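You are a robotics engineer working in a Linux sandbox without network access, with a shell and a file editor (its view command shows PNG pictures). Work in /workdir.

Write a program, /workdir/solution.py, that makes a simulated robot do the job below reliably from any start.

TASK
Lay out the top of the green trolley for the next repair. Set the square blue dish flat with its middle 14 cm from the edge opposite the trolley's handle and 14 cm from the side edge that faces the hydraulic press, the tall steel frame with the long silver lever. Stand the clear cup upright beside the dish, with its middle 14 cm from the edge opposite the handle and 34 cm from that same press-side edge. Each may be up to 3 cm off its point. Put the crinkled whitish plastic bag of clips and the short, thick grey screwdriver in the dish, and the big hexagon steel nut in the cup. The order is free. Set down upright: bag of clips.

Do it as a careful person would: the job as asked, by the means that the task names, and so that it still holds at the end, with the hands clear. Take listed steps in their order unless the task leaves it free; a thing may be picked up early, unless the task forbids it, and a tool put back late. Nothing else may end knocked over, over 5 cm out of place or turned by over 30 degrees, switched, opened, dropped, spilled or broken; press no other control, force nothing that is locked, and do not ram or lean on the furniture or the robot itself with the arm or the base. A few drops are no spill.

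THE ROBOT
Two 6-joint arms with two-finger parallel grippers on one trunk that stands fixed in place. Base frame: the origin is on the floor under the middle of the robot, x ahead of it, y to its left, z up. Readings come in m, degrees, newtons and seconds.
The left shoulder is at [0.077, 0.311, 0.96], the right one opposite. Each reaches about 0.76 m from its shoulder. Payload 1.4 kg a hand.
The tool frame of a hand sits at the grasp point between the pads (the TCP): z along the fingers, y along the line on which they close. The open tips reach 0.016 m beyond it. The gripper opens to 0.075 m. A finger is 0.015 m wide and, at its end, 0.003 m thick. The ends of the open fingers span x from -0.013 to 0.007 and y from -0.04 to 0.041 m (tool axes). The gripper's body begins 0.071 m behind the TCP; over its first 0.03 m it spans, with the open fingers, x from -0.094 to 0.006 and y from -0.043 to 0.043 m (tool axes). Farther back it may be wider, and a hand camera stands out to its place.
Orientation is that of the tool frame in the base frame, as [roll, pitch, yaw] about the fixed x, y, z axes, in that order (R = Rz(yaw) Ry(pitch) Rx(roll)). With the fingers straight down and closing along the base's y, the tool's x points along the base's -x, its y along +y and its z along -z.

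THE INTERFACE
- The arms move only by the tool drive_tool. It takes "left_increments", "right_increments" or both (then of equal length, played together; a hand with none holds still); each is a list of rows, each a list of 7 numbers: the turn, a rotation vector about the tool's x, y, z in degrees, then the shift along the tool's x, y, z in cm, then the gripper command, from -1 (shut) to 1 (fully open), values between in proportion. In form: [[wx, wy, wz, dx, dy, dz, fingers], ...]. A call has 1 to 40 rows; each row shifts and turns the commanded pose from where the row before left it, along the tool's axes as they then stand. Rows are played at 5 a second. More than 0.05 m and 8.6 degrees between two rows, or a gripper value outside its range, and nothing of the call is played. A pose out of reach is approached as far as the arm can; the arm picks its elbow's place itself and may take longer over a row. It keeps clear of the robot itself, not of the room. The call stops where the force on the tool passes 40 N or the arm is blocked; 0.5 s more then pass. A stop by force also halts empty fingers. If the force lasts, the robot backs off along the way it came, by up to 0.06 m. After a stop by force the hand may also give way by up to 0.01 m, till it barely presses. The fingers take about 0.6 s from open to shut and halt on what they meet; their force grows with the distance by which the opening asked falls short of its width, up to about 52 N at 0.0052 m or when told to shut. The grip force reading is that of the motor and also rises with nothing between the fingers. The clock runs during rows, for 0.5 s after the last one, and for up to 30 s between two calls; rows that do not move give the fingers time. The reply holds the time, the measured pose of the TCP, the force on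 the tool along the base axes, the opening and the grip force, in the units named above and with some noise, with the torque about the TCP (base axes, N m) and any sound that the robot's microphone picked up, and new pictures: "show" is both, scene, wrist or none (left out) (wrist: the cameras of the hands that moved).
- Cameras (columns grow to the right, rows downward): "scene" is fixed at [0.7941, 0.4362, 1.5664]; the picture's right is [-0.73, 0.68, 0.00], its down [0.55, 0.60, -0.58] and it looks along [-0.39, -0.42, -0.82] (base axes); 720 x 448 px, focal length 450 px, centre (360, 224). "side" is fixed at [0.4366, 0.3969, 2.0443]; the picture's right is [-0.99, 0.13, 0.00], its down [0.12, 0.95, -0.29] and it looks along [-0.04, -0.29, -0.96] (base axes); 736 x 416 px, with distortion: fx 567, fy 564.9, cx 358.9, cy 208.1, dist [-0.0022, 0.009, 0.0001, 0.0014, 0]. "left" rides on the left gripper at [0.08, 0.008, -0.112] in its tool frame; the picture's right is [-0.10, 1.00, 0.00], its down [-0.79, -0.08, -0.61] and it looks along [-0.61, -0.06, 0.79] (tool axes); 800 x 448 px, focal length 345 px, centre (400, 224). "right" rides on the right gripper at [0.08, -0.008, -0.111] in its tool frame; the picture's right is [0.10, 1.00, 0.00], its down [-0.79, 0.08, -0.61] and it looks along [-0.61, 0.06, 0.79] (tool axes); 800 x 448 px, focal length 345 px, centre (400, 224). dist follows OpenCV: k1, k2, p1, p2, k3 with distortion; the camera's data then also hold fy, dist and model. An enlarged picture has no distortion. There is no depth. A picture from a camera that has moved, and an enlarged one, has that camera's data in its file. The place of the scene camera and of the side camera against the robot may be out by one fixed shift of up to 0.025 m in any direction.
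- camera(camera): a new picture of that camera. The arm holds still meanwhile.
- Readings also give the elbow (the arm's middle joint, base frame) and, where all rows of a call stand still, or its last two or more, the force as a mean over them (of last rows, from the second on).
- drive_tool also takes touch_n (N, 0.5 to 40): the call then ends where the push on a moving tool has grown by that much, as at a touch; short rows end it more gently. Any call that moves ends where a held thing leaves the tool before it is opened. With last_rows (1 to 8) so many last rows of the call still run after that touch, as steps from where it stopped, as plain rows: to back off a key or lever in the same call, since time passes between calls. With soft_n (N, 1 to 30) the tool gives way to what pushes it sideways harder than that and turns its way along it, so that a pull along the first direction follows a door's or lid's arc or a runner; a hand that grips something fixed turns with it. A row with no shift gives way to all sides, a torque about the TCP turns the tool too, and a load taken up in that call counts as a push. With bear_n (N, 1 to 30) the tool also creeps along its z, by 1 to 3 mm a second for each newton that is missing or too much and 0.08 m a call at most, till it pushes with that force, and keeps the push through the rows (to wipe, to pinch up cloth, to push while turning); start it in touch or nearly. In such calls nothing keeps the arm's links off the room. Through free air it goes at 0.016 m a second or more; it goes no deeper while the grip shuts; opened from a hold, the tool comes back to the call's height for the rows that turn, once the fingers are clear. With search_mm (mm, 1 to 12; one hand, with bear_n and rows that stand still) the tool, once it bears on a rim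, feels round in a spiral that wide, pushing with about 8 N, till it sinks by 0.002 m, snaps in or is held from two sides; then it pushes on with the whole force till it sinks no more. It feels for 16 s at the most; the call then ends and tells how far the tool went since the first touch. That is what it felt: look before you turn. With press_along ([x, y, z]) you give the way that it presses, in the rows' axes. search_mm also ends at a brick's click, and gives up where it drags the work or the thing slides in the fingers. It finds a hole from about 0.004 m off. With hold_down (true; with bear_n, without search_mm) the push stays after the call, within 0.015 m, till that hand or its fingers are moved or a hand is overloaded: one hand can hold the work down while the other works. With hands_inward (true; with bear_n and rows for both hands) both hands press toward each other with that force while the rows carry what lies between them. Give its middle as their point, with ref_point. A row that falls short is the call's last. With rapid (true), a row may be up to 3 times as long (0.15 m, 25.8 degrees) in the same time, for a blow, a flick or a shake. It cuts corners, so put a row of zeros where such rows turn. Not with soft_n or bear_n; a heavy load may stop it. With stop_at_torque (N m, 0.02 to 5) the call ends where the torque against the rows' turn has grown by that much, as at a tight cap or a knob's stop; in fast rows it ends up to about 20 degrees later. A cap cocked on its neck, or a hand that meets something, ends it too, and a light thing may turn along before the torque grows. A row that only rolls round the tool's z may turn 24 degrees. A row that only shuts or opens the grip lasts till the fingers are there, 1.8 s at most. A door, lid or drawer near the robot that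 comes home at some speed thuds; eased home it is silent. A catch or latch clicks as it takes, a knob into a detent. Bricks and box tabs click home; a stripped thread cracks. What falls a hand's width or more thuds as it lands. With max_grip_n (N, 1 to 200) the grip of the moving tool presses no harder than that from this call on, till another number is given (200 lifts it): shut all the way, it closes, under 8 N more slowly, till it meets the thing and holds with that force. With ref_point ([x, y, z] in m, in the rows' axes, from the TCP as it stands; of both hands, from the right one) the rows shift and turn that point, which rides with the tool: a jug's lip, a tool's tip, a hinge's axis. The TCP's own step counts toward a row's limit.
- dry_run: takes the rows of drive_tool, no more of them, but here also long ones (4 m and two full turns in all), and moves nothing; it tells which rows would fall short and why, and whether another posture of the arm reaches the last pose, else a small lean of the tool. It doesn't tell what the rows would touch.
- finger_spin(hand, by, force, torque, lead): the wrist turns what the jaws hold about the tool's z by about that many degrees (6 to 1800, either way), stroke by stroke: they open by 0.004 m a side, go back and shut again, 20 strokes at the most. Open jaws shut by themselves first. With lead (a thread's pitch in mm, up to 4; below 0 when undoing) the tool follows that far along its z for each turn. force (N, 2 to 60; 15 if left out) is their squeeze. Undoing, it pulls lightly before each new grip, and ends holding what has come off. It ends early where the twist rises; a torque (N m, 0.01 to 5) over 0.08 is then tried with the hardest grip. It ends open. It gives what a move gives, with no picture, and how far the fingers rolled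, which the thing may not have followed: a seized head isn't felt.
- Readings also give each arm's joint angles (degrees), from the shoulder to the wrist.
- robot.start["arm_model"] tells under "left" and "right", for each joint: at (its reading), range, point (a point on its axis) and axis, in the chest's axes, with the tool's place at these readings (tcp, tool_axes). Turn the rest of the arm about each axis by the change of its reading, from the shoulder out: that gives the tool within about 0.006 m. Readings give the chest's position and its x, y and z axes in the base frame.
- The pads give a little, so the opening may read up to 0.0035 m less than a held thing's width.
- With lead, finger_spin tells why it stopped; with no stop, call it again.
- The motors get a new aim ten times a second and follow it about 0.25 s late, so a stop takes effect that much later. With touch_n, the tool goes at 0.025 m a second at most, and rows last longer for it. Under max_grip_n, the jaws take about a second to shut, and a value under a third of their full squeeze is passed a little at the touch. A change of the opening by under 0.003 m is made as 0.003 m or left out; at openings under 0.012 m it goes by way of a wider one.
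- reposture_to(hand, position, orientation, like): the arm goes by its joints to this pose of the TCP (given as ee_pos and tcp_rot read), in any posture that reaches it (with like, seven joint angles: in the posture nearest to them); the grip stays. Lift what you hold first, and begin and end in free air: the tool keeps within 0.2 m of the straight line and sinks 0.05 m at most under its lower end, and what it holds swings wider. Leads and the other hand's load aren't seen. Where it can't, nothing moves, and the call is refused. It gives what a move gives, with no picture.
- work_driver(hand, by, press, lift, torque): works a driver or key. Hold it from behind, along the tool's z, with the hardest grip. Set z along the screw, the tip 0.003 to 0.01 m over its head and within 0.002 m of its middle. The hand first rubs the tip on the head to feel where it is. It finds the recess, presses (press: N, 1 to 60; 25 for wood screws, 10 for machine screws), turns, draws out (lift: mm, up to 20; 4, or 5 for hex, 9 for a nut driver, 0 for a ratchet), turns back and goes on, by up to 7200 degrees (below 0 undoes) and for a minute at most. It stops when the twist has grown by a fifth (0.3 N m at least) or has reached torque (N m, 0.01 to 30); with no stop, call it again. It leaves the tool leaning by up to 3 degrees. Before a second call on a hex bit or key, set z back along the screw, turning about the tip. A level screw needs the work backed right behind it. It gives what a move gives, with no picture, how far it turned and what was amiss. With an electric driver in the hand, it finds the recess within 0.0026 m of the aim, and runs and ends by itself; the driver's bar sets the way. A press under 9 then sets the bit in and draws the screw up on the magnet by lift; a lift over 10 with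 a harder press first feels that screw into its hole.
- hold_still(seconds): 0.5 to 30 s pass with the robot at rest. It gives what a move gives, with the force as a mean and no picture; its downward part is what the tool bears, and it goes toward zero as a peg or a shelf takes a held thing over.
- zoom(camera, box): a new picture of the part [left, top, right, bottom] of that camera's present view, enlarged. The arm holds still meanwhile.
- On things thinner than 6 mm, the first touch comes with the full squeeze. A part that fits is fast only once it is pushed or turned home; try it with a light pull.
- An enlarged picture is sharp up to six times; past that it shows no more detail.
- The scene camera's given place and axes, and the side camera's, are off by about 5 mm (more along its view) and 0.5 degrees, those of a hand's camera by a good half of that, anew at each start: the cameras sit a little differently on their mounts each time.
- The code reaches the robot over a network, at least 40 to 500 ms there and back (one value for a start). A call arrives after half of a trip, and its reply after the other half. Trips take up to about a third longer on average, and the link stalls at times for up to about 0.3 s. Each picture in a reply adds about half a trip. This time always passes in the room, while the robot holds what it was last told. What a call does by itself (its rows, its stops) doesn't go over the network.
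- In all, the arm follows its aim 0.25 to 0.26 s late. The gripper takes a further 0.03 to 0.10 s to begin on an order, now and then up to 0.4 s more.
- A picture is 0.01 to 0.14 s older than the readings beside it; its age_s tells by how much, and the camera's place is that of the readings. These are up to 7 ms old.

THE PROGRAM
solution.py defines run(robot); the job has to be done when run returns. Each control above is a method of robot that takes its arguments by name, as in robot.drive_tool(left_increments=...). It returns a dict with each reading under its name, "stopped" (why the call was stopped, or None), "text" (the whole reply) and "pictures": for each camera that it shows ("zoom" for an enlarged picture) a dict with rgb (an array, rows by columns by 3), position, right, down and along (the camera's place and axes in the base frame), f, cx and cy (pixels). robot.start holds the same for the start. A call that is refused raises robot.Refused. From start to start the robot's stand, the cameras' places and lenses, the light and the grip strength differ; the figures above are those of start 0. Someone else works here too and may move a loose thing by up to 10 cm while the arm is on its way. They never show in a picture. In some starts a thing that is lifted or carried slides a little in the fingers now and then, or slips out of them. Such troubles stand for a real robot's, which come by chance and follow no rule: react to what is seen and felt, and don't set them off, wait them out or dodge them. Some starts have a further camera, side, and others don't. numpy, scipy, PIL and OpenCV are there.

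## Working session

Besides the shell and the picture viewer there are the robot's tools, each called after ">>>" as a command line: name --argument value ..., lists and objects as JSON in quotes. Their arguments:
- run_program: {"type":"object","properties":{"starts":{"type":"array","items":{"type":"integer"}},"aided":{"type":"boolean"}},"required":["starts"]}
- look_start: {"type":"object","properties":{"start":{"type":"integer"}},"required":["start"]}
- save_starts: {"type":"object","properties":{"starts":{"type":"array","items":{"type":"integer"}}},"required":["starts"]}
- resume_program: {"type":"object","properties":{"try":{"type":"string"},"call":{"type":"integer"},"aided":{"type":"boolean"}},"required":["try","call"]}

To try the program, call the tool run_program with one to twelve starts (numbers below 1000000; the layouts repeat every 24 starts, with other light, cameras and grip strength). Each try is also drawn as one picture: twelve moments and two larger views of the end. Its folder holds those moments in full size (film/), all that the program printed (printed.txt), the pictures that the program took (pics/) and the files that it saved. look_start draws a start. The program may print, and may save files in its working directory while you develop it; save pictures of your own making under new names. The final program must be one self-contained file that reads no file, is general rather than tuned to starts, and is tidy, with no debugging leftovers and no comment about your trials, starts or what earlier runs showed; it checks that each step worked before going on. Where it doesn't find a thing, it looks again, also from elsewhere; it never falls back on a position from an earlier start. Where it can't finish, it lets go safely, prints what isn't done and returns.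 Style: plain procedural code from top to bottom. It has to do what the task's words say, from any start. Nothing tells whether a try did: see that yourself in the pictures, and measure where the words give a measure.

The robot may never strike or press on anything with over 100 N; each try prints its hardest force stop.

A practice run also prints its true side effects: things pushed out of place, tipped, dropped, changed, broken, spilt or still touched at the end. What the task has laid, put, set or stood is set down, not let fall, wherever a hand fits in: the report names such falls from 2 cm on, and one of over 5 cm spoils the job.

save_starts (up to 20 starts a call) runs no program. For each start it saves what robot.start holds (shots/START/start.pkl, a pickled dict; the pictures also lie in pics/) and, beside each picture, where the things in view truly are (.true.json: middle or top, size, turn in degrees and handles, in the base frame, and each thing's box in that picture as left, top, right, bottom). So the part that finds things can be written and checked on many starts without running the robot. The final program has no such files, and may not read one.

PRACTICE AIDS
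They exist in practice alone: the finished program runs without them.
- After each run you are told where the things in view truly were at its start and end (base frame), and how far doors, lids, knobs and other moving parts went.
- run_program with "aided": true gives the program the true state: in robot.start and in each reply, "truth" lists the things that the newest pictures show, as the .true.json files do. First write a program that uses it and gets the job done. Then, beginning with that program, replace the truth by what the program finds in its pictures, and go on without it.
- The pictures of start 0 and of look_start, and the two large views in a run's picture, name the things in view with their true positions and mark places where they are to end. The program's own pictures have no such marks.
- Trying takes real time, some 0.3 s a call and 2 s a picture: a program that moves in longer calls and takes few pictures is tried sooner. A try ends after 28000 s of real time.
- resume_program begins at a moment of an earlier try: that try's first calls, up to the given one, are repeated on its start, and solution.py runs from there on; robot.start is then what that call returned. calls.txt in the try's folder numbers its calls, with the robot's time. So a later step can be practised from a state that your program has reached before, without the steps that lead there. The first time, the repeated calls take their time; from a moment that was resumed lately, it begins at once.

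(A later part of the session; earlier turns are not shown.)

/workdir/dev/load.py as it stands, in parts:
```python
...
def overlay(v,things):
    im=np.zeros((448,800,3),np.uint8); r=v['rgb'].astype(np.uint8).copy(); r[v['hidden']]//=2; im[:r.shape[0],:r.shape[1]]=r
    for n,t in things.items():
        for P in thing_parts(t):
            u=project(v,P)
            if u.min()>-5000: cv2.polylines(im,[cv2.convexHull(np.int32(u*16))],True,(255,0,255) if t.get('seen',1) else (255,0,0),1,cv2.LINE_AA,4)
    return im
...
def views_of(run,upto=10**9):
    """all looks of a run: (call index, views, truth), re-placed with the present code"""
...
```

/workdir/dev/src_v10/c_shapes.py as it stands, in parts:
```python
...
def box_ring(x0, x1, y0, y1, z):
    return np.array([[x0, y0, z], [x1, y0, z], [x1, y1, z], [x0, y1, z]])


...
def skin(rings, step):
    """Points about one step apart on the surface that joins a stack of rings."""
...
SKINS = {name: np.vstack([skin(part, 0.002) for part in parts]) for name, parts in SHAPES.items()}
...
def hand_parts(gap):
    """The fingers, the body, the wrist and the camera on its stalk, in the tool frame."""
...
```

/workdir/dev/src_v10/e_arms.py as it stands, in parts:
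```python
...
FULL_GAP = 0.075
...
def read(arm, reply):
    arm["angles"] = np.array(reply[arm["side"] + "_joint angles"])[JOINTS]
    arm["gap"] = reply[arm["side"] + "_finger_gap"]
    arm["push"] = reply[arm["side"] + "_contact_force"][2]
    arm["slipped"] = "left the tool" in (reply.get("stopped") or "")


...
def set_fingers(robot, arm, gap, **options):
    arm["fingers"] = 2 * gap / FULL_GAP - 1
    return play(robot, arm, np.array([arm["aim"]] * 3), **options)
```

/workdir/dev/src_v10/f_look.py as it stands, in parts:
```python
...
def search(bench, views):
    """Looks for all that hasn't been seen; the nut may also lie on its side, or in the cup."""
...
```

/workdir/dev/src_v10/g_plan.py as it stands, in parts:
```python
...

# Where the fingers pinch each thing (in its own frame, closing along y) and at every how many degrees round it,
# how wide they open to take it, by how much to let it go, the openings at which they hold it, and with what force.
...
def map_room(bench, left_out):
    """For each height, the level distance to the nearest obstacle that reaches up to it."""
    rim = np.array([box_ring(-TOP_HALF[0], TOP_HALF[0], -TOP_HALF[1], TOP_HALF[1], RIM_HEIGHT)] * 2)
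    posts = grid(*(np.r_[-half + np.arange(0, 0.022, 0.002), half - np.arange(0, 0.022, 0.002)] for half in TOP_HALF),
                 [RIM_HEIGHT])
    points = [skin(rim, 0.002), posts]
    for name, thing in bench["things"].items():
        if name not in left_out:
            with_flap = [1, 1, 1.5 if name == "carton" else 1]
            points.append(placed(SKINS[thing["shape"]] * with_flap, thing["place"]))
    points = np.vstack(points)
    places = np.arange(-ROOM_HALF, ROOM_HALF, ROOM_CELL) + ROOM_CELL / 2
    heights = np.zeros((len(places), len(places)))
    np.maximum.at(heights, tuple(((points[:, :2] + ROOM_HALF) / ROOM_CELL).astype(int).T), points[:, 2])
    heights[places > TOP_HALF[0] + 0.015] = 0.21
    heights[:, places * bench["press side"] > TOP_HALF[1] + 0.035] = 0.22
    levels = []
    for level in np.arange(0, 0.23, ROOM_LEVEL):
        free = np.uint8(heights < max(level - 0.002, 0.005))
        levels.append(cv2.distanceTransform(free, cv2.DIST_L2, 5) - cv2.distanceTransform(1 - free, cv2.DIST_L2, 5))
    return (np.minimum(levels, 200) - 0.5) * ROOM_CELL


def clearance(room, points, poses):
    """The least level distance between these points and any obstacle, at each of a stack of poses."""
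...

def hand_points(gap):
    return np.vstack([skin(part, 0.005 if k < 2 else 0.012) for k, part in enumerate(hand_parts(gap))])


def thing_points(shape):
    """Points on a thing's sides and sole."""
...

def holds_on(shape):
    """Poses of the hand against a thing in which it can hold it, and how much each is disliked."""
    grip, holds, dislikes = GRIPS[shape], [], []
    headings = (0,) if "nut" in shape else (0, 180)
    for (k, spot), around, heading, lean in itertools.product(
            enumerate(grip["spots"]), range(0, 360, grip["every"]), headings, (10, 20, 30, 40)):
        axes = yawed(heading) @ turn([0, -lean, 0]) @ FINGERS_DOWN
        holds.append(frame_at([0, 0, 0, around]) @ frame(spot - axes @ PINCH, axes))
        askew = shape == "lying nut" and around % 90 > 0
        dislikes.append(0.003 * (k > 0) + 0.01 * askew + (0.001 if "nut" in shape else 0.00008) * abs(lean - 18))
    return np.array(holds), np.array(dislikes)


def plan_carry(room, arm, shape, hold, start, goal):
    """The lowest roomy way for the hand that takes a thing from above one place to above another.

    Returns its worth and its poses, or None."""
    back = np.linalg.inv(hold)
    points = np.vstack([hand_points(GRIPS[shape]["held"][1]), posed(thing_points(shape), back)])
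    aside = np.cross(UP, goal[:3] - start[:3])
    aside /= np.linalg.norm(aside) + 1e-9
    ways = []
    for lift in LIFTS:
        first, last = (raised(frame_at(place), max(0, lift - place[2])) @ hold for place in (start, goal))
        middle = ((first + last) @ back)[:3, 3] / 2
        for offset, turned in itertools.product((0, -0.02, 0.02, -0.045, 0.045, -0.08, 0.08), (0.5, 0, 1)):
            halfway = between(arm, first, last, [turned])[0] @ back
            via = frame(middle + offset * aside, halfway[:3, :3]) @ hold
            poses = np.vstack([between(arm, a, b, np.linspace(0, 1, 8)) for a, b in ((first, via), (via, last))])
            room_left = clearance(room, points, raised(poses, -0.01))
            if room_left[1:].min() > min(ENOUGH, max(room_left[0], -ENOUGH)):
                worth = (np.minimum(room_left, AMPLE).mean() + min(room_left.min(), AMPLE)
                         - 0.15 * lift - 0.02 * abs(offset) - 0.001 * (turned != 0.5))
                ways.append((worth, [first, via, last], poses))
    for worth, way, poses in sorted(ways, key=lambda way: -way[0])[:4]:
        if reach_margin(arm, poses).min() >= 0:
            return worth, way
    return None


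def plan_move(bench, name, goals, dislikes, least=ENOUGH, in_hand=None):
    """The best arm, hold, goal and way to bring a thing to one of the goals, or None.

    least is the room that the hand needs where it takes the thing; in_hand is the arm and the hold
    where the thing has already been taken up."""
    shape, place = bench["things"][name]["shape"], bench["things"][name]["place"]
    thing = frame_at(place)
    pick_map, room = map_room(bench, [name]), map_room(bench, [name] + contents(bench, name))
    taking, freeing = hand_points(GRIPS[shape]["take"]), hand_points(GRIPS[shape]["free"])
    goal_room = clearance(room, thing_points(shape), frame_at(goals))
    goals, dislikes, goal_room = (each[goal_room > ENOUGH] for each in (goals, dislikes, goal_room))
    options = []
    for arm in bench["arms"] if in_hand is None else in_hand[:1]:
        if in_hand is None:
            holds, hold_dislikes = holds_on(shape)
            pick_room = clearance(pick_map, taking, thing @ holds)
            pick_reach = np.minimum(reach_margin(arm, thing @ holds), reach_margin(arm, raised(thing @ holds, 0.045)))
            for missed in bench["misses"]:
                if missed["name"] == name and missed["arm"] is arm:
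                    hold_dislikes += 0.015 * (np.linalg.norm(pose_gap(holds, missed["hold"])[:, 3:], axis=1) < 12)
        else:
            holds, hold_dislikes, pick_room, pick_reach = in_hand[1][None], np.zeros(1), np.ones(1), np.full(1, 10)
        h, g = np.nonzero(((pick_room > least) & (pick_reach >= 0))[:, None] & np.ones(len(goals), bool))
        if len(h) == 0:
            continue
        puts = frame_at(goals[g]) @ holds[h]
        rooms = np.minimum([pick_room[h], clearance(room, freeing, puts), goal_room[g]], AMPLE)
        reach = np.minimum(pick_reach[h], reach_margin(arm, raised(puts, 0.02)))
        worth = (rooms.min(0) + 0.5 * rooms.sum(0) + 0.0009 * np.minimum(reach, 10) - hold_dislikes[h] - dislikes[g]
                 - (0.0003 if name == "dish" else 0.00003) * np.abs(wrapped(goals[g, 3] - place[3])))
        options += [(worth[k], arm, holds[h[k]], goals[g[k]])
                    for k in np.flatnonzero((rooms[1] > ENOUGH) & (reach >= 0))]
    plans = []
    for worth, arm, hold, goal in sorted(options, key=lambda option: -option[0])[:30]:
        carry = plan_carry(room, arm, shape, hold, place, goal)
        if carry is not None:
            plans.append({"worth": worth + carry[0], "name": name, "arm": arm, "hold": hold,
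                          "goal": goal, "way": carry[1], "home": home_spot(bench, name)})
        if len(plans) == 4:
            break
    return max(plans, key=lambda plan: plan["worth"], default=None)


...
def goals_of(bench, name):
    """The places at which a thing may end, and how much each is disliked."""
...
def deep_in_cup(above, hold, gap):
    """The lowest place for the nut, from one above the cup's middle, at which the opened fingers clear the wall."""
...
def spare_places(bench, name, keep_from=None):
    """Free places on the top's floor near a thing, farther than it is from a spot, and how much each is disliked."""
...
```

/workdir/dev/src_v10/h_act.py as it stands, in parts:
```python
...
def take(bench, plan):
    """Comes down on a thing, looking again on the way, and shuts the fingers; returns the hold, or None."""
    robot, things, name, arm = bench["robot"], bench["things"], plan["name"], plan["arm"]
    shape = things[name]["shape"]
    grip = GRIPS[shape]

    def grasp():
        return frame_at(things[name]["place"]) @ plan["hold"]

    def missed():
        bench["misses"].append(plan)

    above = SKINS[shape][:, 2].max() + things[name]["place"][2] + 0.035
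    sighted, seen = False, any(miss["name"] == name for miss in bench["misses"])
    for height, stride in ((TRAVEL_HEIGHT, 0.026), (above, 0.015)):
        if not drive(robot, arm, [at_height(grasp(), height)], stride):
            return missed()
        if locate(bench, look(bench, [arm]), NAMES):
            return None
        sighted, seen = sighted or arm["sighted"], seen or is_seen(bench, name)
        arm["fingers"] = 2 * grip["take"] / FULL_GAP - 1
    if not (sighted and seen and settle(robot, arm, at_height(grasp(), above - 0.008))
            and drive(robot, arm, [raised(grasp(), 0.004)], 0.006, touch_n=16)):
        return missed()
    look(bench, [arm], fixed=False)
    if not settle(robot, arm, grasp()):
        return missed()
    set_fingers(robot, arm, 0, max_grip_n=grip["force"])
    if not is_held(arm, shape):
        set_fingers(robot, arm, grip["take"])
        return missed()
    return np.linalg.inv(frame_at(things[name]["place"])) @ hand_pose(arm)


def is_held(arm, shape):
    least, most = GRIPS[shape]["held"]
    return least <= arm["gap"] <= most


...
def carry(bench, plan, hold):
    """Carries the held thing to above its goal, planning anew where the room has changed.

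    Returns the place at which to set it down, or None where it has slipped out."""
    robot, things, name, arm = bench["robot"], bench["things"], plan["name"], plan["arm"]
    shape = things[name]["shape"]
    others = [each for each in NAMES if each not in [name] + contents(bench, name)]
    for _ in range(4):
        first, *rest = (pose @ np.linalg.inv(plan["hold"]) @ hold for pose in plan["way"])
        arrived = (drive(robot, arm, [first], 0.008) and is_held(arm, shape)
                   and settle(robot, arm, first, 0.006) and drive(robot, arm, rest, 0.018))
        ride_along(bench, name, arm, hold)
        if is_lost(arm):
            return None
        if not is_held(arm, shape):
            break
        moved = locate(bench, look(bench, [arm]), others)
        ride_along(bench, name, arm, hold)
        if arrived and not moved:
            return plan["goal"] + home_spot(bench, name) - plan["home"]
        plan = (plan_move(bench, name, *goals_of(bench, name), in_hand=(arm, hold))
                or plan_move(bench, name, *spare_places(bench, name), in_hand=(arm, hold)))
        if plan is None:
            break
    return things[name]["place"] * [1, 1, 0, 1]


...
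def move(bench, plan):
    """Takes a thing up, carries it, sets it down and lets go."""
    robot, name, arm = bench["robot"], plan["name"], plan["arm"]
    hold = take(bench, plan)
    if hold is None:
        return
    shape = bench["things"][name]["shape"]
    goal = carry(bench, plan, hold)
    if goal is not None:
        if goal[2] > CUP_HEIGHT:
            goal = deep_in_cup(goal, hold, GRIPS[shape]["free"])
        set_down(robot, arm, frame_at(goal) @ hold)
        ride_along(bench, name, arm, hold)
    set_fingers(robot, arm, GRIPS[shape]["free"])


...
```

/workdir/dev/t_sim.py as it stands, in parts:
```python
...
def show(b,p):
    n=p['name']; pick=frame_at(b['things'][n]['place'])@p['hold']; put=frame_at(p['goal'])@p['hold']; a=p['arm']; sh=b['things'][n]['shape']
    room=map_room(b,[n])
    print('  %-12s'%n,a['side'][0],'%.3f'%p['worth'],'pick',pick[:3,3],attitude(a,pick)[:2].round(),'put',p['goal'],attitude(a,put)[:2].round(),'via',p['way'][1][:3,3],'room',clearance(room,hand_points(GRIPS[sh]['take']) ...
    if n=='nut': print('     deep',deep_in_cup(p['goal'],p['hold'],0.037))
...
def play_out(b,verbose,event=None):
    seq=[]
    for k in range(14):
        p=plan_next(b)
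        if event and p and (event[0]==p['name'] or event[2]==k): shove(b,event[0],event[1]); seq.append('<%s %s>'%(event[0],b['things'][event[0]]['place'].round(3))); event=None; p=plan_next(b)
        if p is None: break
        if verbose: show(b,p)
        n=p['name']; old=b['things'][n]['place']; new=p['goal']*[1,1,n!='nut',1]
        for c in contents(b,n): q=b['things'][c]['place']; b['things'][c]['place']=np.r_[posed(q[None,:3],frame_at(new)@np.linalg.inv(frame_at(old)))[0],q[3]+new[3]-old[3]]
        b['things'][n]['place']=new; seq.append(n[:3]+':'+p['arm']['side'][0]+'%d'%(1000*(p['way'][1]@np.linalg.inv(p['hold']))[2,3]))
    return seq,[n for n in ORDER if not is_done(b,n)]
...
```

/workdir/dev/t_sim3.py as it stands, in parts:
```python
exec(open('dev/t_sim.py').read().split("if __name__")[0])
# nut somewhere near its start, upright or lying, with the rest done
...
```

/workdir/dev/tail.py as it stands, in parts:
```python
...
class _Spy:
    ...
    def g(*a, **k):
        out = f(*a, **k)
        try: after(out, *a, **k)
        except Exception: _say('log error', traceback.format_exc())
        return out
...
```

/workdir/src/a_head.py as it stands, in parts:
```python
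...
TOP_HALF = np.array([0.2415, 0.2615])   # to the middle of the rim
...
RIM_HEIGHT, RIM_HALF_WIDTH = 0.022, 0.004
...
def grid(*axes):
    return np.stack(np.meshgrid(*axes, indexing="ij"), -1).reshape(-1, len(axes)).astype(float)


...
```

```bash
cd /workdir && head -75 runs/018_start104/trace.txt | cut -c1-230 | sed 's/  */ /g'
```

```text
[2] hand view l True [-3. 12.1 -2.8] [-0.6 -1.7 3.7] 0
[2] hand view r True [ 3.7 11.8 3.5] [0.2 2.4 0.6] 1
[3] hand view l True [-0.1 0.2 0.1] [ 0. -0. -0.] 0
[4] hand view r True [ 0. -0.1 0.3] [-0. 0. 0.] 2
[6] locate 4 dis[0,1]46/43/49/62 car[0.132,-0.21,]20/19/28/32 cup[-1,1]61/14/111/136 nut[-1,2]82/123/127/123 bag[-1,2]34/17/80/58 scr[1,0]14/45/55/46 
[6] PLAN screwdriver [-0.083 -0.237 0. -1.022] right pick [-0.104 -0.236 0.023] [ -1. -20.] put [-0.123 0.081 0.026] [ -0. -20.] via [-0.133 -0.079 0.068]
[7] drive r t206 [-0.104 -0.236 0.19 ] [ -1. -20. 0.] err [-2.2 -2.4 -0.4] [-0.4 0.6 0.3] F [1.3, -1.5, 0.6] gap 0.0749 
[8] truth carton [ 0.13 -0.21 0.067] yaw 2.0 tilt 0 foot 0.000
[8] hand view r True [ 3.3 -9.1 0.5] [-0.7 0.1 -0.5] 3
[10] locate 3 dis[-2,1]18/49/70 car[1,3]43/30/27 cup[-1,0]88/118/138 nut[0,1]0/128/126 bag[-1,1]0/81/58 scr[0,0]39/60/50 
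[11] drive r t212 [-0.104 -0.237 0.074] [ 0. -20. 0.] err [-2. -3.8 -1. ] [-0.2 0.3 -0.4] F [0.2, -0.2, 2.3] gap 0.059 
[12] hand view r True [ 1.2 -0. 0.2] [-0.1 0.1 -0. ] 4
[14] locate 3 dis[-2,1]9/49/70 car[0,0]48/25/37 cup[-1,0]32/117/139 nut[1,1]74/128/125 bag[-2,1]0/81/58 scr[1,1]66/44/40 
[15] drive r t216 [-0.103 -0.236 0.066] [ -0. -20. -0.] err [-1.1 -1. -0.3] [-0.1 0.2 0.5] F [-0.7, -0.8, 2.5] gap 0.059 
[16] drive r t219 [-0.103 -0.236 0.027] [ -0. -20. -0.] err [-2.5 -2.2 -0.1] [-0.3 0.5 0.2] F [-0.8, 0.2, 0.3] gap 0.059 
[17] hand view r True [-0.4 0.7 0.2] [0. 0.1 0.2] 5
[18] drive r t221 [-0.103 -0.236 0.023] [ 0. -19. -0.] err [-0.9 -0.9 -1.5] [0. 0.1 0. ] F [-0.8, -0.4, 1.9] gap 0.059 
[19] fingers 0 {'max_grip_n': 25} -> 0.0457 21.7 [-0.103 -0.24 0.021]
[20] drive r t229 [-0.103 -0.239 0.066] [ -1. -20. -1.] err [0.1 1. 0.3] [ 0.4 0. -0. ] F [0.0, -0.5, -3.3] gap 0.0259 
[21] drive r t234 [-0.122 0.077 0.066] [ 0. -20. -1.] err [-5.8 0.2 -1. ] [0.5 0.5 0.2] F [-5.7, -7.5, 1.1] gap 0.0 
[22] fingers 0.054 {} -> 0.0536 0.0 [-0.129 0.078 0.065]
[23] drive r t237 [-0.129 0.078 0.1 ] [ 0. -19. -1.] err [-3.6 -3. -5. ] [-0.7 0.6 0.1] F [0.4, 0.1, -2.8] gap 0.0536 
[24] drive r t239 [-0.129 0.078 0.2 ] [ 0. -19. -1.] err [-2.4 -2.9 -2.7] [-0.3 0.3 -0.1] F [-2.7, -3.6, -2.3] gap 0.0536 
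[25] drive r t244 [-0.264 -0.38 0.29 ] [0. 0. 0.] err [-0.9 -1.8 -0.2] [-0.3 0.4 0.2] F [-2.6, 0.6, -2.8] gap 0.0749 
[26] truth screwdriver [-0.085 -0.242 0.021] yaw 0.0 tilt 91 foot 0.000
[26] hand view l True [-0.1 -1. -0.1] [ 0. -0. -0.] 0
[27] hand view r True [ 0.4 -1.1 -0.2] [0. 0. 0.1] 5
[29] locate 4 dis[0,1]45/42/50/62 car[1,0]19/17/28/34 cup[-1,0]57/19/114/136 nut[0,2]82/123/127/125 bag[-1,1]34/10/80/58 scr[1,0]6/14/49/37 MOVED ['screwdriver']
[29] PLAN screwdriver [-0.084 -0.242 0. -2.048] right pick [-0.105 -0.241 0.023] [ -2. -20.] put [-0.123 0.081 0.026] [ -0. -20.] via [-0.134 -0.081 0.068]
[30] drive r t254 [-0.105 -0.241 0.19 ] [ -2. -20. 0.] err [-4.1 -2.3 -3. ] [-0.3 0.6 0.3] F [-1.7, -2.0, 1.0] gap 0.0749 
[31] hand view r True [-0.5 0. -0.3] [ 0.1 0. -0.1] 5
[33] locate 3 dis[-2,1]20/49/71 car[0,2]44/29/29 cup[-1,0]80/118/138 nut[0,1]0/128/126 bag[-2,1]0/81/58 scr[2,1]38/42/31 
[34] drive r t259 [-0.104 -0.241 0.074] [ -1. -20. 0.] err [-3. -2.9 -0.5] [-0.4 0.6 0.4] F [-1.5, -1.0, 2.8] gap 0.058 
[35] hand view r True [ 0.8 -0.5 -0.2] [-0. 0. -0.2] 5
[37] locate 3 dis[-2,1]7/50/71 car[0,0]35/25/37 cup[-1,0]29/115/138 nut[0,1]74/128/127 bag[-1,1]0/81/58 scr[3,1]58/27/23 
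[38] drive r t263 [-0.103 -0.24 0.066] [ -1. -19. -1.] err [-2.6 -1.4 -1.2] [-0.1 0.5 0.1] F [-2.7, -0.8, 1.7] gap 0.058 
[39] drive r t264 [-0.103 -0.24 0.066] [ -1. -19. -1.] err [ 0.2 -0.1 -0.1] [ 0.2 -0.2 -0.3] F [-3.9, -1.5, 0.3] gap 0.058 
[40] drive r t267 [-0.103 -0.24 0.027] [ -1. -20. 0.] err [-3.4 -1.6 -2. ] [-0.1 0.5 0.1] F [-1.5, -0.2, 1.9] gap 0.058 
[41] hand view r True [-0.3 1.9 0.9] [-0. -0.1 0.3] 5
[42] drive r t269 [-0.103 -0.24 0.023] [ -1. -20. -0.] err [ 1.8 -0.7 0.6] [ 0.1 -0.2 -0.2] F [-4.6, 0.1, 2.9] gap 0.058 
[43] fingers 0 {'max_grip_n': 25} -> 0.0403 21.2 [-0.099 -0.243 0.024]
[44] drive r t277 [-0.102 -0.244 0.069] [ -1. -20. -1.] err [0.3 1.4 2.1] [ 0.4 -0.1 0.1] F [-1.1, -0.1, -1.9] gap 0.0403 
[45] drive r t282 [-0.12 0.078 0.069] [ 1. -20. -1.] err [-6.4 -2.2 -8.1] [-0.6 0.5 -0.1] F [-4.6, -8.1, 0.5] gap 0.0403 
[46] truth dish [-0.103 0.126 0.012] yaw 0.0 tilt 0 foot 0.000
[46] truth cup [ 0.033 -0.064 0.05 ] yaw 0.0 tilt 0 foot 0.000
[46] truth bag [-0.102 0.179 0.057] yaw 88.0 tilt 0 foot 0.004
[46] truth screwdriver [-0.11 0.073 0.05 ] yaw 1.0 tilt 109 foot 0.024
[46] truth nut [-0.177 -0.133 0.013] yaw 0.0 tilt 0 foot 0.000
[46] truth carton [ 0.127 -0.21 0.067] yaw 2.0 tilt 0 foot 0.000
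[46] hand view r True [ 1.8 -4.9 -3. ] [-0.3 -0.5 0.3] 5
[48] locate 3 dis[-1,1]2/39/60 car[3,1]25/28/32 cup[0,0]20/112/136 nut[0,1]0/0/125 bag[0,1]28/80/59 
[49] drive r t286 [-0.122 0.08 0.058] [ 1. -20. -1.] err [-0.5 -0.1 -0.7] [-0.1 0. 0.2] F [-5.9, -8.8, 0.2] gap 0.0403 
[50] drive r t287 [-0.122 0.08 0.046] [ 1. -20. -1.] err [ 0.1 -0.1 -0.2] [-0.1 -0.1 -0.3] F [1.7, 2.6, 0.6] gap 0.0403 
[51] drive r t289 [-0.122 0.08 0.034] [ 1. -20. -1.] err [0.8 0.5 3.1] [ 0.2 -0.4 -0. ] F [-0.8, 0.9, 0.5] gap 0.0403 
[52] drive r t290 [-0.122 0.08 0.028] [ 1. -20. -1.] err [-0.5 -0.6 3.4] [0.1 0.2 0.2] F [-2.4, -2.9, 3.8] gap 0.0403 
[53] drive r t292 [-0.122 0.08 0.024] [ 1. -20. -1.] err [-1.1 0.4 7.1] [-0. 0. 0.2] F [-1.9, -4.1, 5.5] gap 0.0403 
[55] fingers 0.054 {} -> 0.0536 0.0 [-0.124 0.079 0.031]
[56] drive r t296 [-0.124 0.079 0.066] [ 1. -20. -0.] err [-3.6 -4.4 -5.8] [-0.8 0.7 0. ] F [-0.1, -0.3, -1.8] gap 0.0536 
[57] drive r t298 [-0.124 0.079 0.2 ] [ 1. -20. -0.] err [-1.5 -3.2 -3.8] [-0.3 0.2 0.1] F [-4.2, -7.4, -2.3] gap 0.0536 
[58] drive r t303 [-0.264 -0.38 0.29 ] [0. 0. 0.] err [-0.3 -2.5 -0.4] [-0.2 0.7 0.4] F [-3.4, 3.4, -3.4] gap 0.0745 
[59] truth screwdriver [-0.11 0.078 0.022] yaw 1.0 tilt 120 foot -0.005
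[59] hand view l True [-0.1 -1.8 0.1] [0. 0. 0.3] 0
[60] hand view r True [ 3.5 -0.3 2.2] [-0.2 0.1 0.1] 5
[62] locate 4 dis[1,-1]40/44/49/55 car[4,0]18/17/25/27 cup[-1,0]40/7/116/136 nut[1,1]83/123/126/125 bag[-1,1]30/17/80/58 scr[1,-1]24/41/77/49 
[62] PLAN cup [ 0.032 -0.064 0. 0. ] right pick [ 0.019 -0.026 0.095] [ 15. -20.] put [-0.119 -0.036 0.095] [ 15. -20.] via [-0.05 -0.031 0.113]
[63] drive r t315 [ 0.019 -0.026 0.19 ] [ 15. -20. 0.] err [-2.3 -1.3 -1.5] [-0.3 0.3 0.2] F [-13.0, -8.1, -2.7] gap 0.0745 
[64] hand view r True [-4.3 -0.3 -2.8] [-0.2 0.1 -0.1] 5
[66] locate 3 dis[-1,0]5/49/70 car[7,7]22/0/42 cup[1,-1]122/23/129 nut[0,1]0/127/122 bag[0,1]6/81/57 scr[-1,-1]0/78/53 
[67] drive r t319 [ 0.021 -0.026 0.135] [ 15. -20. 0.] err [-5.5 -2.5 -8.1] [-0.8 1. 0.2] F [-8.3, -4.3, -0.9] gap 0.0425 
[68] hand view r True [-0. 2.8 -0.1] [-0. 0. 0.2] 5
[70] locate 3 dis[-1,0]8/49/71 car[2,0]26/-1/31 cup[1,-1]117/16/101 nut[-1,1]0/128/0 bag[-1,1]4/81/58 scr[0,-1]9/78/52 
[71] drive r t323 [ 0.02 -0.026 0.127] [ 16. -19. -0.] err [-2.7 -1.4 1. ] [-0.4 0.4 0.2] F [-12.9, -7.0, -1.1] gap 0.0256 
[72] drive r t324 [ 0.02 -0.026 0.127] [ 16. -19. -1.] err [-1.3 -0.6 -0. ] [ 0. -0.1 -0. ] F [-6.9, -4.4, 0.0] gap 0.0256 
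[73] drive r t326 [ 0.02 -0.026 0.099] [ 15. -20. 0.] err [-4.1 -3.3 -5.4] [-0.4 0.8 0.1] F [10.1, 5.3, -0.6] gap 0.0256 
[74] hand view r True [ 0.4 -0. -0.3] [0.1 0. 0.1] 5
```

```bash
cd /workdir && python3 dev/t_sim.py > dev/plan_before.txt 2>&1; python3 - <<'E'
def sub(p, pairs):
    s=open(p).read()
    for a,b in pairs:
        assert s.count(a)==1,(p,a,s.count(a))
        s=s.replace(a,b)
    open(p,'w').write(s)
s=open('src/g_plan.py').read()
i,j=s.index('# Where the fingers pinch'),s.index('PINCH = ')
s=s[:i]+'''# The ways to grip each shape, the best first: where the fingers pinch it (in its own frame, closing along y) and
# at every how many degrees round it, how wide they open to take it and to let it go, the openings at which they
# hold it, and with what force. A screwdriver whose handle lies against a wall is taken by its shaft.
GRIPS = {
    "dish": [{"spots": [(x, 0.097, 0.0165) for x in (0, -0.03, 0.03)], "every": 90,
              "take": 0.03, "free": 0.02, "held": (0.001, 0.012), "force": 40}],
    "cup": [{"spots": [(0, 0.0405, 0.087)], "every": 15,
             "take": 0.026, "free": 0.024, "held": (0.001, 0.01), "force": 14}],
    "bag": [{"spots": [(x, 0, 0.058) for x in (0, -0.015, 0.015)], "every": 360,
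             "take": FULL_GAP, "free": FULL_GAP, "held": (0.025, 0.062), "force": 14}],
    "screwdriver": [{"spots": [(x, 0, 0.015) for x in (-0.018, -0.03, -0.005)], "every": 360,
                     "take": 0.058, "free": 0.054, "held": (0.025, 0.047), "force": 25},
                    {"spots": [(0.047, 0, 0.017)], "every": 360,
                     "take": 0.017, "free": 0.02, "held": (0.001, 0.009), "force": 45}],
    "nut": [{"spots": [(0, 0, 0.025)], "every": 30,
             "take": 0.05, "free": 0.037, "held": (0.021, 0.035), "force": 30}],
    "lying nut": [{"spots": [(0, 0, 0.014)], "every": 30,
                   "take": 0.054, "free": 0.046, "held": (0.021, 0.043), "force": 30}],
}
'''+s[j:]
open('src/g_plan.py','w').write(s)
sub('src/g_plan.py',[
('''    rim = np.array([box_ring(-TOP_HALF[0], TOP_HALF[0], -TOP_HALF[1], TOP_HALF[1], RIM_HEIGHT)] * 2)
''','''    rim = np.array([box_ring(-x, x, -y, y, RIM_HEIGHT) for x, y in (TOP_HALF - 0.002, TOP_HALF + 0.002)])
'''),
('''def hand_points(gap):
    return np.vstack([skin(part, 0.005 if k < 2 else 0.012) for k, part in enumerate(hand_parts(gap))])
''','''def hand_points(gap):
    """Points on the hand, and on the way of its fingertips as they shut."""
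    swept = grid([-0.007, 0.007], np.arange(-gap / 2, gap / 2, 0.002), [0.016])
    return np.vstack([skin(part, 0.005 if k < 2 else 0.012) for k, part in enumerate(hand_parts(gap))] + [swept])
'''),
('def holds_on(shape):','def holds_on(shape, grip):'),
('    grip, holds, dislikes = GRIPS[shape], [], []\n','    holds, dislikes = [], []\n'),
('    return np.array(holds), np.array(dislikes)\n','    return np.array(holds), np.array(dislikes) + 0.06 * GRIPS[shape].index(grip)\n'),
('def plan_carry(room, arm, shape, hold, start, goal):','def plan_carry(room, arm, shape, grip, hold, start, goal):'),
('hand_points(GRIPS[shape]["held"][1])','hand_points(grip["held"][1])'),
('''    """The best arm, hold, goal and way to bring a thing to one of the goals, or None.

    least is the room that the hand needs where it takes the thing; in_hand is the arm and the hold
''','''    """The best arm, grip, hold, goal and way to bring a thing to one of the goals, or None.

    least is the room that the hand needs where it takes the thing; in_hand is the arm, the grip and the hold
'''),
('''    taking, freeing = hand_points(GRIPS[shape]["take"]), hand_points(GRIPS[shape]["free"])
''',''),
('''    for arm in bench["arms"] if in_hand is None else in_hand[:1]:
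''','''    for arm, grip in itertools.product(bench["arms"], GRIPS[shape]) if in_hand is None else [in_hand[:2]]:
'''),
('holds_on(shape)\n','holds_on(shape, grip)\n'),
('clearance(pick_map, taking, thing @ holds)','clearance(pick_map, hand_points(grip["take"]), thing @ holds)'),
('''if missed["name"] == name and missed["arm"] is arm:''','''if missed["grip"] is grip and missed["arm"] is arm:'''),
('in_hand[1][None]','in_hand[2][None]'),
('clearance(room, freeing, puts)','clearance(room, hand_points(grip["free"]), puts)'),
('(worth[k], arm, holds[h[k]], goals[g[k]])','(worth[k], arm, grip, holds[h[k]], goals[g[k]])'),
('for worth, arm, hold, goal in sorted','for worth, arm, grip, hold, goal in sorted'),
('plan_carry(room, arm, shape, hold, place, goal)','plan_carry(room, arm, shape, grip, hold, place, goal)'),
('"name": name, "arm": arm, "hold": hold,','"name": name, "arm": arm, "grip": grip, "hold": hold,'),
])
sub('src/h_act.py',[
('''    robot, things, name, arm = bench["robot"], bench["things"], plan["name"], plan["arm"]
    shape = things[name]["shape"]
    grip = GRIPS[shape]
''','''    robot, things, name, arm, grip = bench["robot"], bench["things"], plan["name"], plan["arm"], plan["grip"]
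'''),
('above = SKINS[shape][:, 2].max()','above = SKINS[things[name]["shape"]][:, 2].max()'),
('''    if not is_held(arm, shape):
        set_fingers''','''    if not is_held(arm, grip):
        set_fingers'''),
('''def is_held(arm, shape):
    least, most = GRIPS[shape]["held"]''','''def is_held(arm, grip):
    least, most = grip["held"]'''),
('''    robot, things, name, arm = bench["robot"], bench["things"], plan["name"], plan["arm"]
    shape = things[name]["shape"]
    others''','''    robot, things, name, arm, grip = bench["robot"], bench["things"], plan["name"], plan["arm"], plan["grip"]
    others'''),
('0.008) and is_held(arm, shape)','0.008) and is_held(arm, grip)'),
('''        if not is_held(arm, shape):
            break''','''        if not is_held(arm, grip):
            break'''),
('*goals_of(bench, name), in_hand=(arm, hold))','*goals_of(bench, name), in_hand=(arm, grip, hold))'),
('*spare_places(bench, name), in_hand=(arm, hold))','*spare_places(bench, name), in_hand=(arm, grip, hold))'),
('''    shape = bench["things"][name]["shape"]
    goal = carry''','''    goal = carry'''),
('deep_in_cup(goal, hold, GRIPS[shape]["free"])','deep_in_cup(goal, hold, plan["grip"]["free"])'),
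('set_fingers(robot, arm, GRIPS[shape]["free"])','set_fingers(robot, arm, plan["grip"]["free"])'),
])
s=open('dev/t_sim.py').read().replace("GRIPS[sh]['take']","p['grip']['take']").replace("GRIPS[sh]['free']","p['grip']['free']")
s=s.replace("p['arm']['side'][0]+'%d'","p['arm']['side'][0]+'S'*(p['grip']['take']<0.02)+'%d'")
open('dev/t_sim.py','w').write(s)
E
grep -n GRIPS src/*.py; python3 dev/t_sim.py > dev/plan_after.txt 2>&1; cat dev/plan_before.txt | cut -c1-200 | sed 's/  */ /g'; echo; diff dev/plan_before.txt dev/plan_after.txt | grep '^>' | cut -c1-200 | sed 's/  */ /g'; sh dev/build.sh dev/x_resume.py
```

```text
src/g_plan.py:6:GRIPS = {
src/g_plan.py:84:    return np.array(holds), np.array(dislikes) + 0.06 * GRIPS[shape].index(grip)
src/g_plan.py:125:    for arm, grip in itertools.product(bench["arms"], GRIPS[shape]) if in_hand is None else [in_hand[:2]]:
0 [0.515 0.035 0.725]
 dish l 0.096 pick [-0.012 0.136 0.024] [-90. -10.] put [-0.105 0.126 0. 0. ] [-90. -10.] via [-0.107 0.132 0.042] room [0.036] [0.021] reach [18. 32.]
 bag l 0.187 pick [-0.07 -0.136 0.065] [ 0. -30.] put [-0.105 0.175 0.003 0. ] [ 0. -30.] via [-0.169 0.01 0.11 ] room [0.041] [0.054] reach [13. 32.]
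 screwdriver r 0.072 pick [-0.091 -0.214 0.023] [ 4. -20.] put [-0.105 0.075 0.003 0. ] [ 0. -20.] via [-0.122 -0.071 0.068] room [0.011] [0.014] reach [28. 12.]
 cup r 0.096 pick [ 0.022 -0.103 0.095] [-15. -20.] put [-0.105 -0.075 0. 0. ] [-15. -20.] via [-0.048 -0.108 0.113] room [0.045] [0.161] reach [12. 25.]
 nut l 0.072 pick [-0.174 -0.134 0.033] [-120. -10.] put [-0.105 -0.075 0.12 30. ] [-90. -10.] via [-0.14 -0.103 0.153] room [0.023] [0.178] reach [15. 11.]
 deep [-0.105 -0.071 0.047 30. ]
(['dis:l18', 'bag:l45', 'scr:r44', 'cup:r18', 'nut:l120'], []) 6s
1 [ 0.565 -0.015 0.725]
 dish l 0.093 pick [-0.012 0.136 0.024] [-90. -10.] put [-0.105 0.126 0. 0. ] [-90. -10.] via [-0.107 0.132 0.042] room [0.036] [0.021] reach [ 8. 27.]
 bag r 0.181 pick [-0.071 -0.136 0.064] [ 0. -40.] put [-0.105 0.175 0.003 0. ] [ 0. -40.] via [-0.17 0.01 0.109] room [0.051] [0.054] reach [28. 6.]
 screwdriver r 0.072 pick [-0.091 -0.214 0.023] [ 4. -20.] put [-0.105 0.075 0.003 0. ] [ 0. -20.] via [-0.122 -0.071 0.068] room [0.011] [0.014] reach [25. 13.]
 cup r 0.095 pick [ 0.011 -0.032 0.094] [ 30. -30.] put [-0.105 -0.075 0. 0. ] [ 30. -30.] via [-0.059 -0.037 0.112] room [0.113] [0.174] reach [13. 26.]
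 nut r 0.067 pick [-0.178 -0.137 0.032] [ 30. -30.] put [-0.105 -0.075 0.12 0. ] [ 30. -30.] via [-0.144 -0.107 0.152] room [0.019] [0.179] reach [33. 24.]
 deep [-0.097 -0.071 0.048 0. ]
(['dis:l18', 'bag:r45', 'scr:r44', 'cup:r17', 'nut:r120'], []) 6s
2 [ 0.515 -0.015 0.725]
 dish l 0.096 pick [-0.012 0.136 0.024] [-90. -10.] put [-0.105 0.126 0. 0. ] [-90. -10.] via [-0.107 0.132 0.042] room [0.036] [0.021] reach [16. 30.]
 bag r 0.186 pick [-0.071 -0.136 0.064] [ 0. -40.] put [-0.105 0.175 0.003 0. ] [ 0. -40.] via [-0.17 0.01 0.109] room [0.051] [0.054] reach [31. 12.]
 screwdriver r 0.072 pick [-0.091 -0.214 0.023] [ 4. -20.] put [-0.105 0.075 0.003 0. ] [ 0. -20.] via [-0.122 -0.071 0.068] room [0.011] [0.014] reach [29. 17.]
 cup r 0.096 pick [ 0.012 -0.031 0.095] [ 30. -20.] put [-0.105 -0.075 0. 0. ] [ 30. -20.] via [-0.058 -0.036 0.113] room [0.117] [0.174] reach [13. 25.]
 nut r 0.067 pick [-0.178 -0.137 0.032] [ 30. -30.] put [-0.105 -0.075 0.12 0. ] [ 30. -30.] via [-0.144 -0.107 0.152] room [0.019] [0.179] reach [29. 27.]
 deep [-0.097 -0.071 0.048 0. ]
(['dis:l18', 'bag:r45', 'scr:r44', 'cup:r18', 'nut:r120'], []) 6s

> dish l 0.094 pick [-0.012 0.136 0.024] [-90. -10.] put [-0.105 0.126 0. 0. ] [-90. -10.] via [-0.107 0.132 0.042] room [0.036] [0.019] reach [18. 32.]
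> screwdriver r 0.069 pick [-0.091 -0.214 0.023] [ 4. -20.] put [-0.105 0.075 0.003 0. ] [ 0. -20.] via [-0.122 -0.071 0.068] room [0.009] [0.014] reach [28. 12.]
> dish l 0.091 pick [-0.012 0.136 0.024] [-90. -10.] put [-0.105 0.126 0. 0. ] [-90. -10.] via [-0.107 0.132 0.042] room [0.036] [0.019] reach [ 8. 27.]
> screwdriver r 0.069 pick [-0.091 -0.214 0.023] [ 4. -20.] put [-0.105 0.075 0.003 0. ] [ 0. -20.] via [-0.122 -0.071 0.068] room [0.009] [0.014] reach [25. 13.]
> dish l 0.094 pick [-0.012 0.136 0.024] [-90. -10.] put [-0.105 0.126 0. 0. ] [-90. -10.] via [-0.107 0.132 0.042] room [0.036] [0.019] reach [16. 30.]
> screwdriver r 0.069 pick [-0.091 -0.214 0.023] [ 4. -20.] put [-0.105 0.075 0.003 0. ] [ 0. -20.] via [-0.122 -0.071 0.068] room [0.009] [0.014] reach [29. 17.]
1461 solution.py
```

>>> resume_program --try "runs/014_start104" --call 111 --aided true

```text
start 104: the program ran to its end; ended at 358 s after 107 calls; force stops 0; side effects: none; picture: runs/019_start104/film.png
truly, at the start (base frame, m): weight tray middle [0.6, 0.12, 0.737], turned 0.0 degrees; tool trolley top tray top [0.515, -0.015, 0.725], turned 0.0 degrees; bag of clips middle [0.449, -0.151, 0.778], turned 90.0 degrees; weight tray top [0.6, 0.12, 0.728], turned 0.0 degrees; mixing cup middle [0.55, -0.08, 0.775], turned 0.0 degrees; nut middle [0.34, -0.15, 0.738], turned 0.0 degrees; stubby screwdriver middle [0.432, -0.228, 0.743], turned 4.0 degrees; hydraulic press pump lever middle [0.656, 0.302, 0.87], turned to -0.0 degrees (shut 0.0, open 20.0)
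truly, at the end (base frame, m): weight tray middle [0.413, 0.109, 0.737], turned 0.0 degrees; tool trolley top tray top [0.515, -0.015, 0.725], turned 0.0 degrees; bag of clips middle [0.414, 0.162, 0.782], turned 88.0 degrees; weight tray top [0.413, 0.109, 0.728], turned 0.0 degrees; mixing cup middle [0.408, -0.086, 0.775], turned 4.0 degrees; nut middle [0.405, -0.077, 0.743], turned 66.0 degrees; stubby screwdriver middle [0.404, 0.053, 0.747], turned 0.0 degrees; hydraulic press pump lever middle [0.656, 0.302, 0.87], turned to -0.0 degrees (shut 0.0, open 20.0)
truly, parts that move: hydraulic press pump lever turns from 0 (shut) to 20 (open) degrees: -0 at the start, -0 to -0 on the way, -0 at the end
calls 104 real 266
```

```bash
cd /workdir && head -48 runs/019_start104/trace.txt | cut -c1-230 | sed 's/  */ /g'; ls runs/019_start104/pics | grep png | head -40 | tr '\n' ' '
```

```text
[2] hand view l True [-2.6 12.4 -2.5] [-0.6 -1.7 3.7] 0
[2] hand view r True [ 3.1 11.6 3.6] [0.1 2.4 0.6] 1
[3] hand view l True [-0.3 -0. -0.1] [ 0. -0. 0.] 0
[4] hand view r True [ 0. 0.1 -0.4] [ 0. -0. -0.] 2
[6] locate 4 dis[0,1]47/43/49/62 car[0.131,-0.21,]21/19/27/33 cup[-1,0]64/16/113/136 nut[-1,2]82/123/127/123 bag[2,2]34/19/49/31 scr[1,1]15/45/53/45 
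[6] PLAN screwdriver [-0.083 -0.236 0. -1.134] right pick [-0.039 -0.237 0.025] [ -1. -20.] put [-0.058 0.069 0.028] [ -0. -20.] via [-0.068 -0.086 0.07 ]
[7] drive r t206 [-0.039 -0.237 0.19 ] [ -1. -20. -0.] err [-3. -0.9 -1.5] [-0.1 0.8 0.2] F [-5.0, 0.2, -1.2] gap 0.0749 
[8] truth carton [ 0.13 -0.21 0.067] yaw 2.0 tilt 0 foot 0.000
[8] hand view r True [ 2.8 -11. 2.3] [-0.8 0.2 -0.6] 3
[10] locate 3 dis[-2,1]6/49/71 car[0,-1]53/11/36 cup[-1,0]136/115/138 nut[0,1]0/128/125 bag[0,2]0/51/31 scr[0,0]13/60/52 
[11] drive r t212 [-0.04 -0.237 0.074] [ 1. -20. 0.] err [-3.1 -2.2 -3.1] [-0.2 0.5 0.2] F [-1.9, -0.5, 1.5] gap 0.023 
[12] hand view r True [ 0.6 0.3 -0.7] [-0.1 0.2 0.1] 3
[14] locate 3 dis[-2,1]0/49/70 car[0,1]19/25/35 cup[-1,1]60/109/137 nut[0,1]0/127/125 bag[0,2]0/52/31 scr[1,0]29/55/44 
[15] drive r t216 [-0.039 -0.237 0.066] [ 1. -19. -0.] err [-0.3 -0.9 0.9] [-0.1 0.1 0.1] F [-1.5, -1.0, 0.2] gap 0.0158 
[16] drive r t218 [-0.039 -0.237 0.029] [ 0. -20. 0.] err [-2.3 -1.7 0.4] [-0.2 0.4 0.3] F [-0.1, -0.4, 2.8] gap 0.0158 
[17] hand view r True [0.5 1. 0.6] [ 0.1 -0.1 0.1] 3
[18] drive r t221 [-0.039 -0.237 0.025] [ 1. -20. -0.] err [-0.6 -1.8 -1.2] [ 0. 0.2 -0.4] F [-2.4, 1.5, 2.7] gap 0.0158 
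[19] fingers 0 {'max_grip_n': 45} -> 0.005 56.3 [-0.038 -0.237 0.024]
[20] drive r t225 [-0.038 -0.238 0.069] [ -1. -20. -0.] err [-1.8 -0. -2.7] [-0.2 -0. 0.6] F [-0.2, 0.0, -3.2] gap 0.005 
[21] drive r t229 [-0.058 0.068 0.069] [ -0. -20. -0.] err [-2.8 -1.3 -0.4] [ 0.2 -0. -0.5] F [-5.7, -5.7, -0.2] gap 0.005 
[22] truth screwdriver [-0.106 0.064 0.059] yaw 0.0 tilt 58 foot 0.028
[22] hand view r True [ 0.2 -2. -2.3] [-0.2 -0.7 0. ] 3
[24] locate 3 dis[-2,1]18/33/57 car[-1,6]11/44/26 cup[-1,0]61/71/137 nut[1,1]0/0/125 bag[1,2]11/52/32 
[25] drive r t233 [-0.059 0.068 0.066] [ -0. -20. -0.] err [-0.4 -0.2 0.3] [-0.1 0.1 0. ] F [-8.5, -8.7, 0.5] gap 0.005 
[26] drive r t234 [-0.059 0.068 0.046] [ -0. -20. -0.] err [ 1.2 -0.2 -0.7] [-0.2 -0.1 -0.3] F [3.6, 4.3, 0.0] gap 0.005 
[27] drive r t236 [-0.059 0.068 0.034] [ -0. -20. -0.] err [1.1 0.3 1. ] [-0. -0.1 0.1] F [-7.5, -6.3, 1.2] gap 0.005 
[28] drive r t237 [-0.059 0.068 0.028] [ -0. -20. -0.] err [-0.2 2. 0.8] [ 0.4 -0. 0.2] F [2.8, 2.7, 1.0] gap 0.005 
[29] drive r t239 [-0.059 0.068 0.024] [ -0. -20. -0.] err [-0.6 1.4 3.9] [ 0.3 -0. 0.1] F [-0.6, -2.1, 1.4] gap 0.005 
[31] fingers 0.02 {} -> 0.0198 0.1 [-0.061 0.069 0.026]
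[32] drive r t243 [-0.061 0.069 0.061] [ 0. -20. 0.] err [-4.9 -4.7 -4.8] [-0.8 0.8 -0. ] F [1.6, 0.8, -2.4] gap 0.0198 
[33] drive r t246 [-0.061 0.069 0.2 ] [ 0. -20. 0.] err [-1.8 -3.9 -5.2] [-0.4 0.5 0. ] F [0.5, -0.6, -0.5] gap 0.0198 
[34] drive r t250 [-0.264 -0.38 0.29 ] [0. 0. 0.] err [-1.3 1.4 0.5] [-0. 0.6 0.1] F [-4.4, 1.9, -4.4] gap 0.0749 
[35] truth screwdriver [-0.111 0.068 0.022] yaw 0.0 tilt 60 foot -0.005
[35] hand view l True [-0.2 -0.5 -0.1] [ 0. -0. -0.1] 0
[36] hand view r True [0.9 0.1 1.4] [-0.1 0.1 0.1] 4
[38] locate 4 dis[0,1]46/42/50/65 car[2,0]19/17/28/32 cup[-1,0]63/12/115/137 nut[-1,2]82/124/127/123 bag[1,2]33/17/50/31 scr[0,-1]31/28/80/52 
[38] PLAN cup [ 0.034 -0.065 0. 0. ] right pick [ 0.021 -0.026 0.095] [ 15. -20.] put [-0.119 -0.036 0.095] [ 15. -20.] via [-0.049 -0.031 0.113]
[39] drive r t262 [ 0.021 -0.026 0.19 ] [ 15. -20. 0.] err [-2.2 0.8 0.2] [-0.3 0.3 0.4] F [-9.9, -6.0, -2.6] gap 0.0749 
[40] hand view r True [-6.2 0.8 -2.7] [-0.1 0.3 -0. ] 4
[42] locate 3 dis[-1,1]9/49/68 car[6,8]18/0/44 cup[-1,0]129/30/138 nut[0,1]0/127/123 bag[1,2]8/51/32 scr[-1,-1]0/81/54 
[43] drive r t266 [ 0.021 -0.026 0.135] [ 15. -20. 0.] err [-2.8 -0.8 -5.4] [-0.5 0.5 0.1] F [5.8, 3.3, -1.1] gap 0.0266 
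[44] hand view r True [3. 0.8 0.4] [-0.1 -0.1 0.1] 5
[46] locate 3 dis[-1,1]8/49/70 car[0,0]24/-1/37 cup[-1,0]120/31/98 nut[-1,2]0/128/0 bag[1,2]5/52/32 scr[-1,-1]4/81/54 
[47] drive r t270 [ 0.021 -0.026 0.127] [ 15. -19. -0.] err [1. 0.2 3.1] [ 0.1 -0.3 -0. ] F [-0.9, -1.3, -0.7] gap 0.0266 
[48] drive r t271 [ 0.021 -0.026 0.127] [ 15. -20. -0.] err [-0.6 2.1 -0.5] [0.1 0.2 0.3] F [10.6, 6.2, 1.0] gap 0.0266 
[49] drive r t273 [ 0.021 -0.026 0.099] [ 15. -20. 0.] err [-1.1 -0.2 -1.6] [-0.3 0.3 0. ] F [4.7, 2.8, 0.5] gap 0.0266 
[50] hand view r True [ 0.2 -0.1 0. ] [ 0. -0. 0.] 5
[51] drive r t276 [ 0.021 -0.026 0.095] [ 15. -20. -0.] err [0.5 0.4 0.1] [ 0.1 -0.3 0.1] F [-11.8, -7.0, -0.1] gap 0.0266 
140_zoom.png 141_left.png 142_right.png 143_side.png 144_scene.png 145_zoom.png 146_zoom.png 147_left.png 148_right.png 149_zoom.png 150_zoom.png 153_right.png 154_zoom.png 155_zoom.png 157_right.png 158_zoom.png 159_zoom.png 163_right.png 168_right.png 170_zoom.png 171_zoom.png 183_left.png 184_right.png 185_zoom.png 186_zoom.png 189_right.png 190_zoom.png 191_zoom.png 193_right.png 194_zoom.png 195_zoom.png 199_right.png 206_right.png 207_zoom.png 208_zoom.png 218_left.png 219_right.png 220_zoom.png 221_zoom.png 224_right.png 
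```

```bash
cd /workdir && cat > dev/t_chk.py <<'E'
exec(open('dev/load.py').read())
rows=[]
for run in ('018_start104','019_start104'):
    for i,b,V,tr in views_of(run,3):
        search(b,V); print(run,i,b['things']['bag'],b['lever'][0][[0,-1]])
        rows.append(np.hstack([overlay(v,b['things']) for v in V[2:]])); break
cv2.imwrite('dev/m1.png',np.vstack(rows)[...,::-1])
E
python3 dev/t_chk.py
```

```text
018_start104 6 {'shape': 'bag', 'place': array([-0.102,  0.179,  0.003,  1.326]), 'marks': array([0.342, 0.171, 0.809, 0.585]), 'seen': np.True_} [[-0.25   0.316  0.104]
 [ 0.5    0.305  0.228]]
019_start104 6 {'shape': 'bag', 'place': array([-0.099,  0.179,  0.003,  4.205]), 'marks': array([0.341, 0.193, 0.495, 0.311]), 'seen': np.True_} [[-0.25   0.317  0.103]
 [ 0.5    0.304  0.229]]
```

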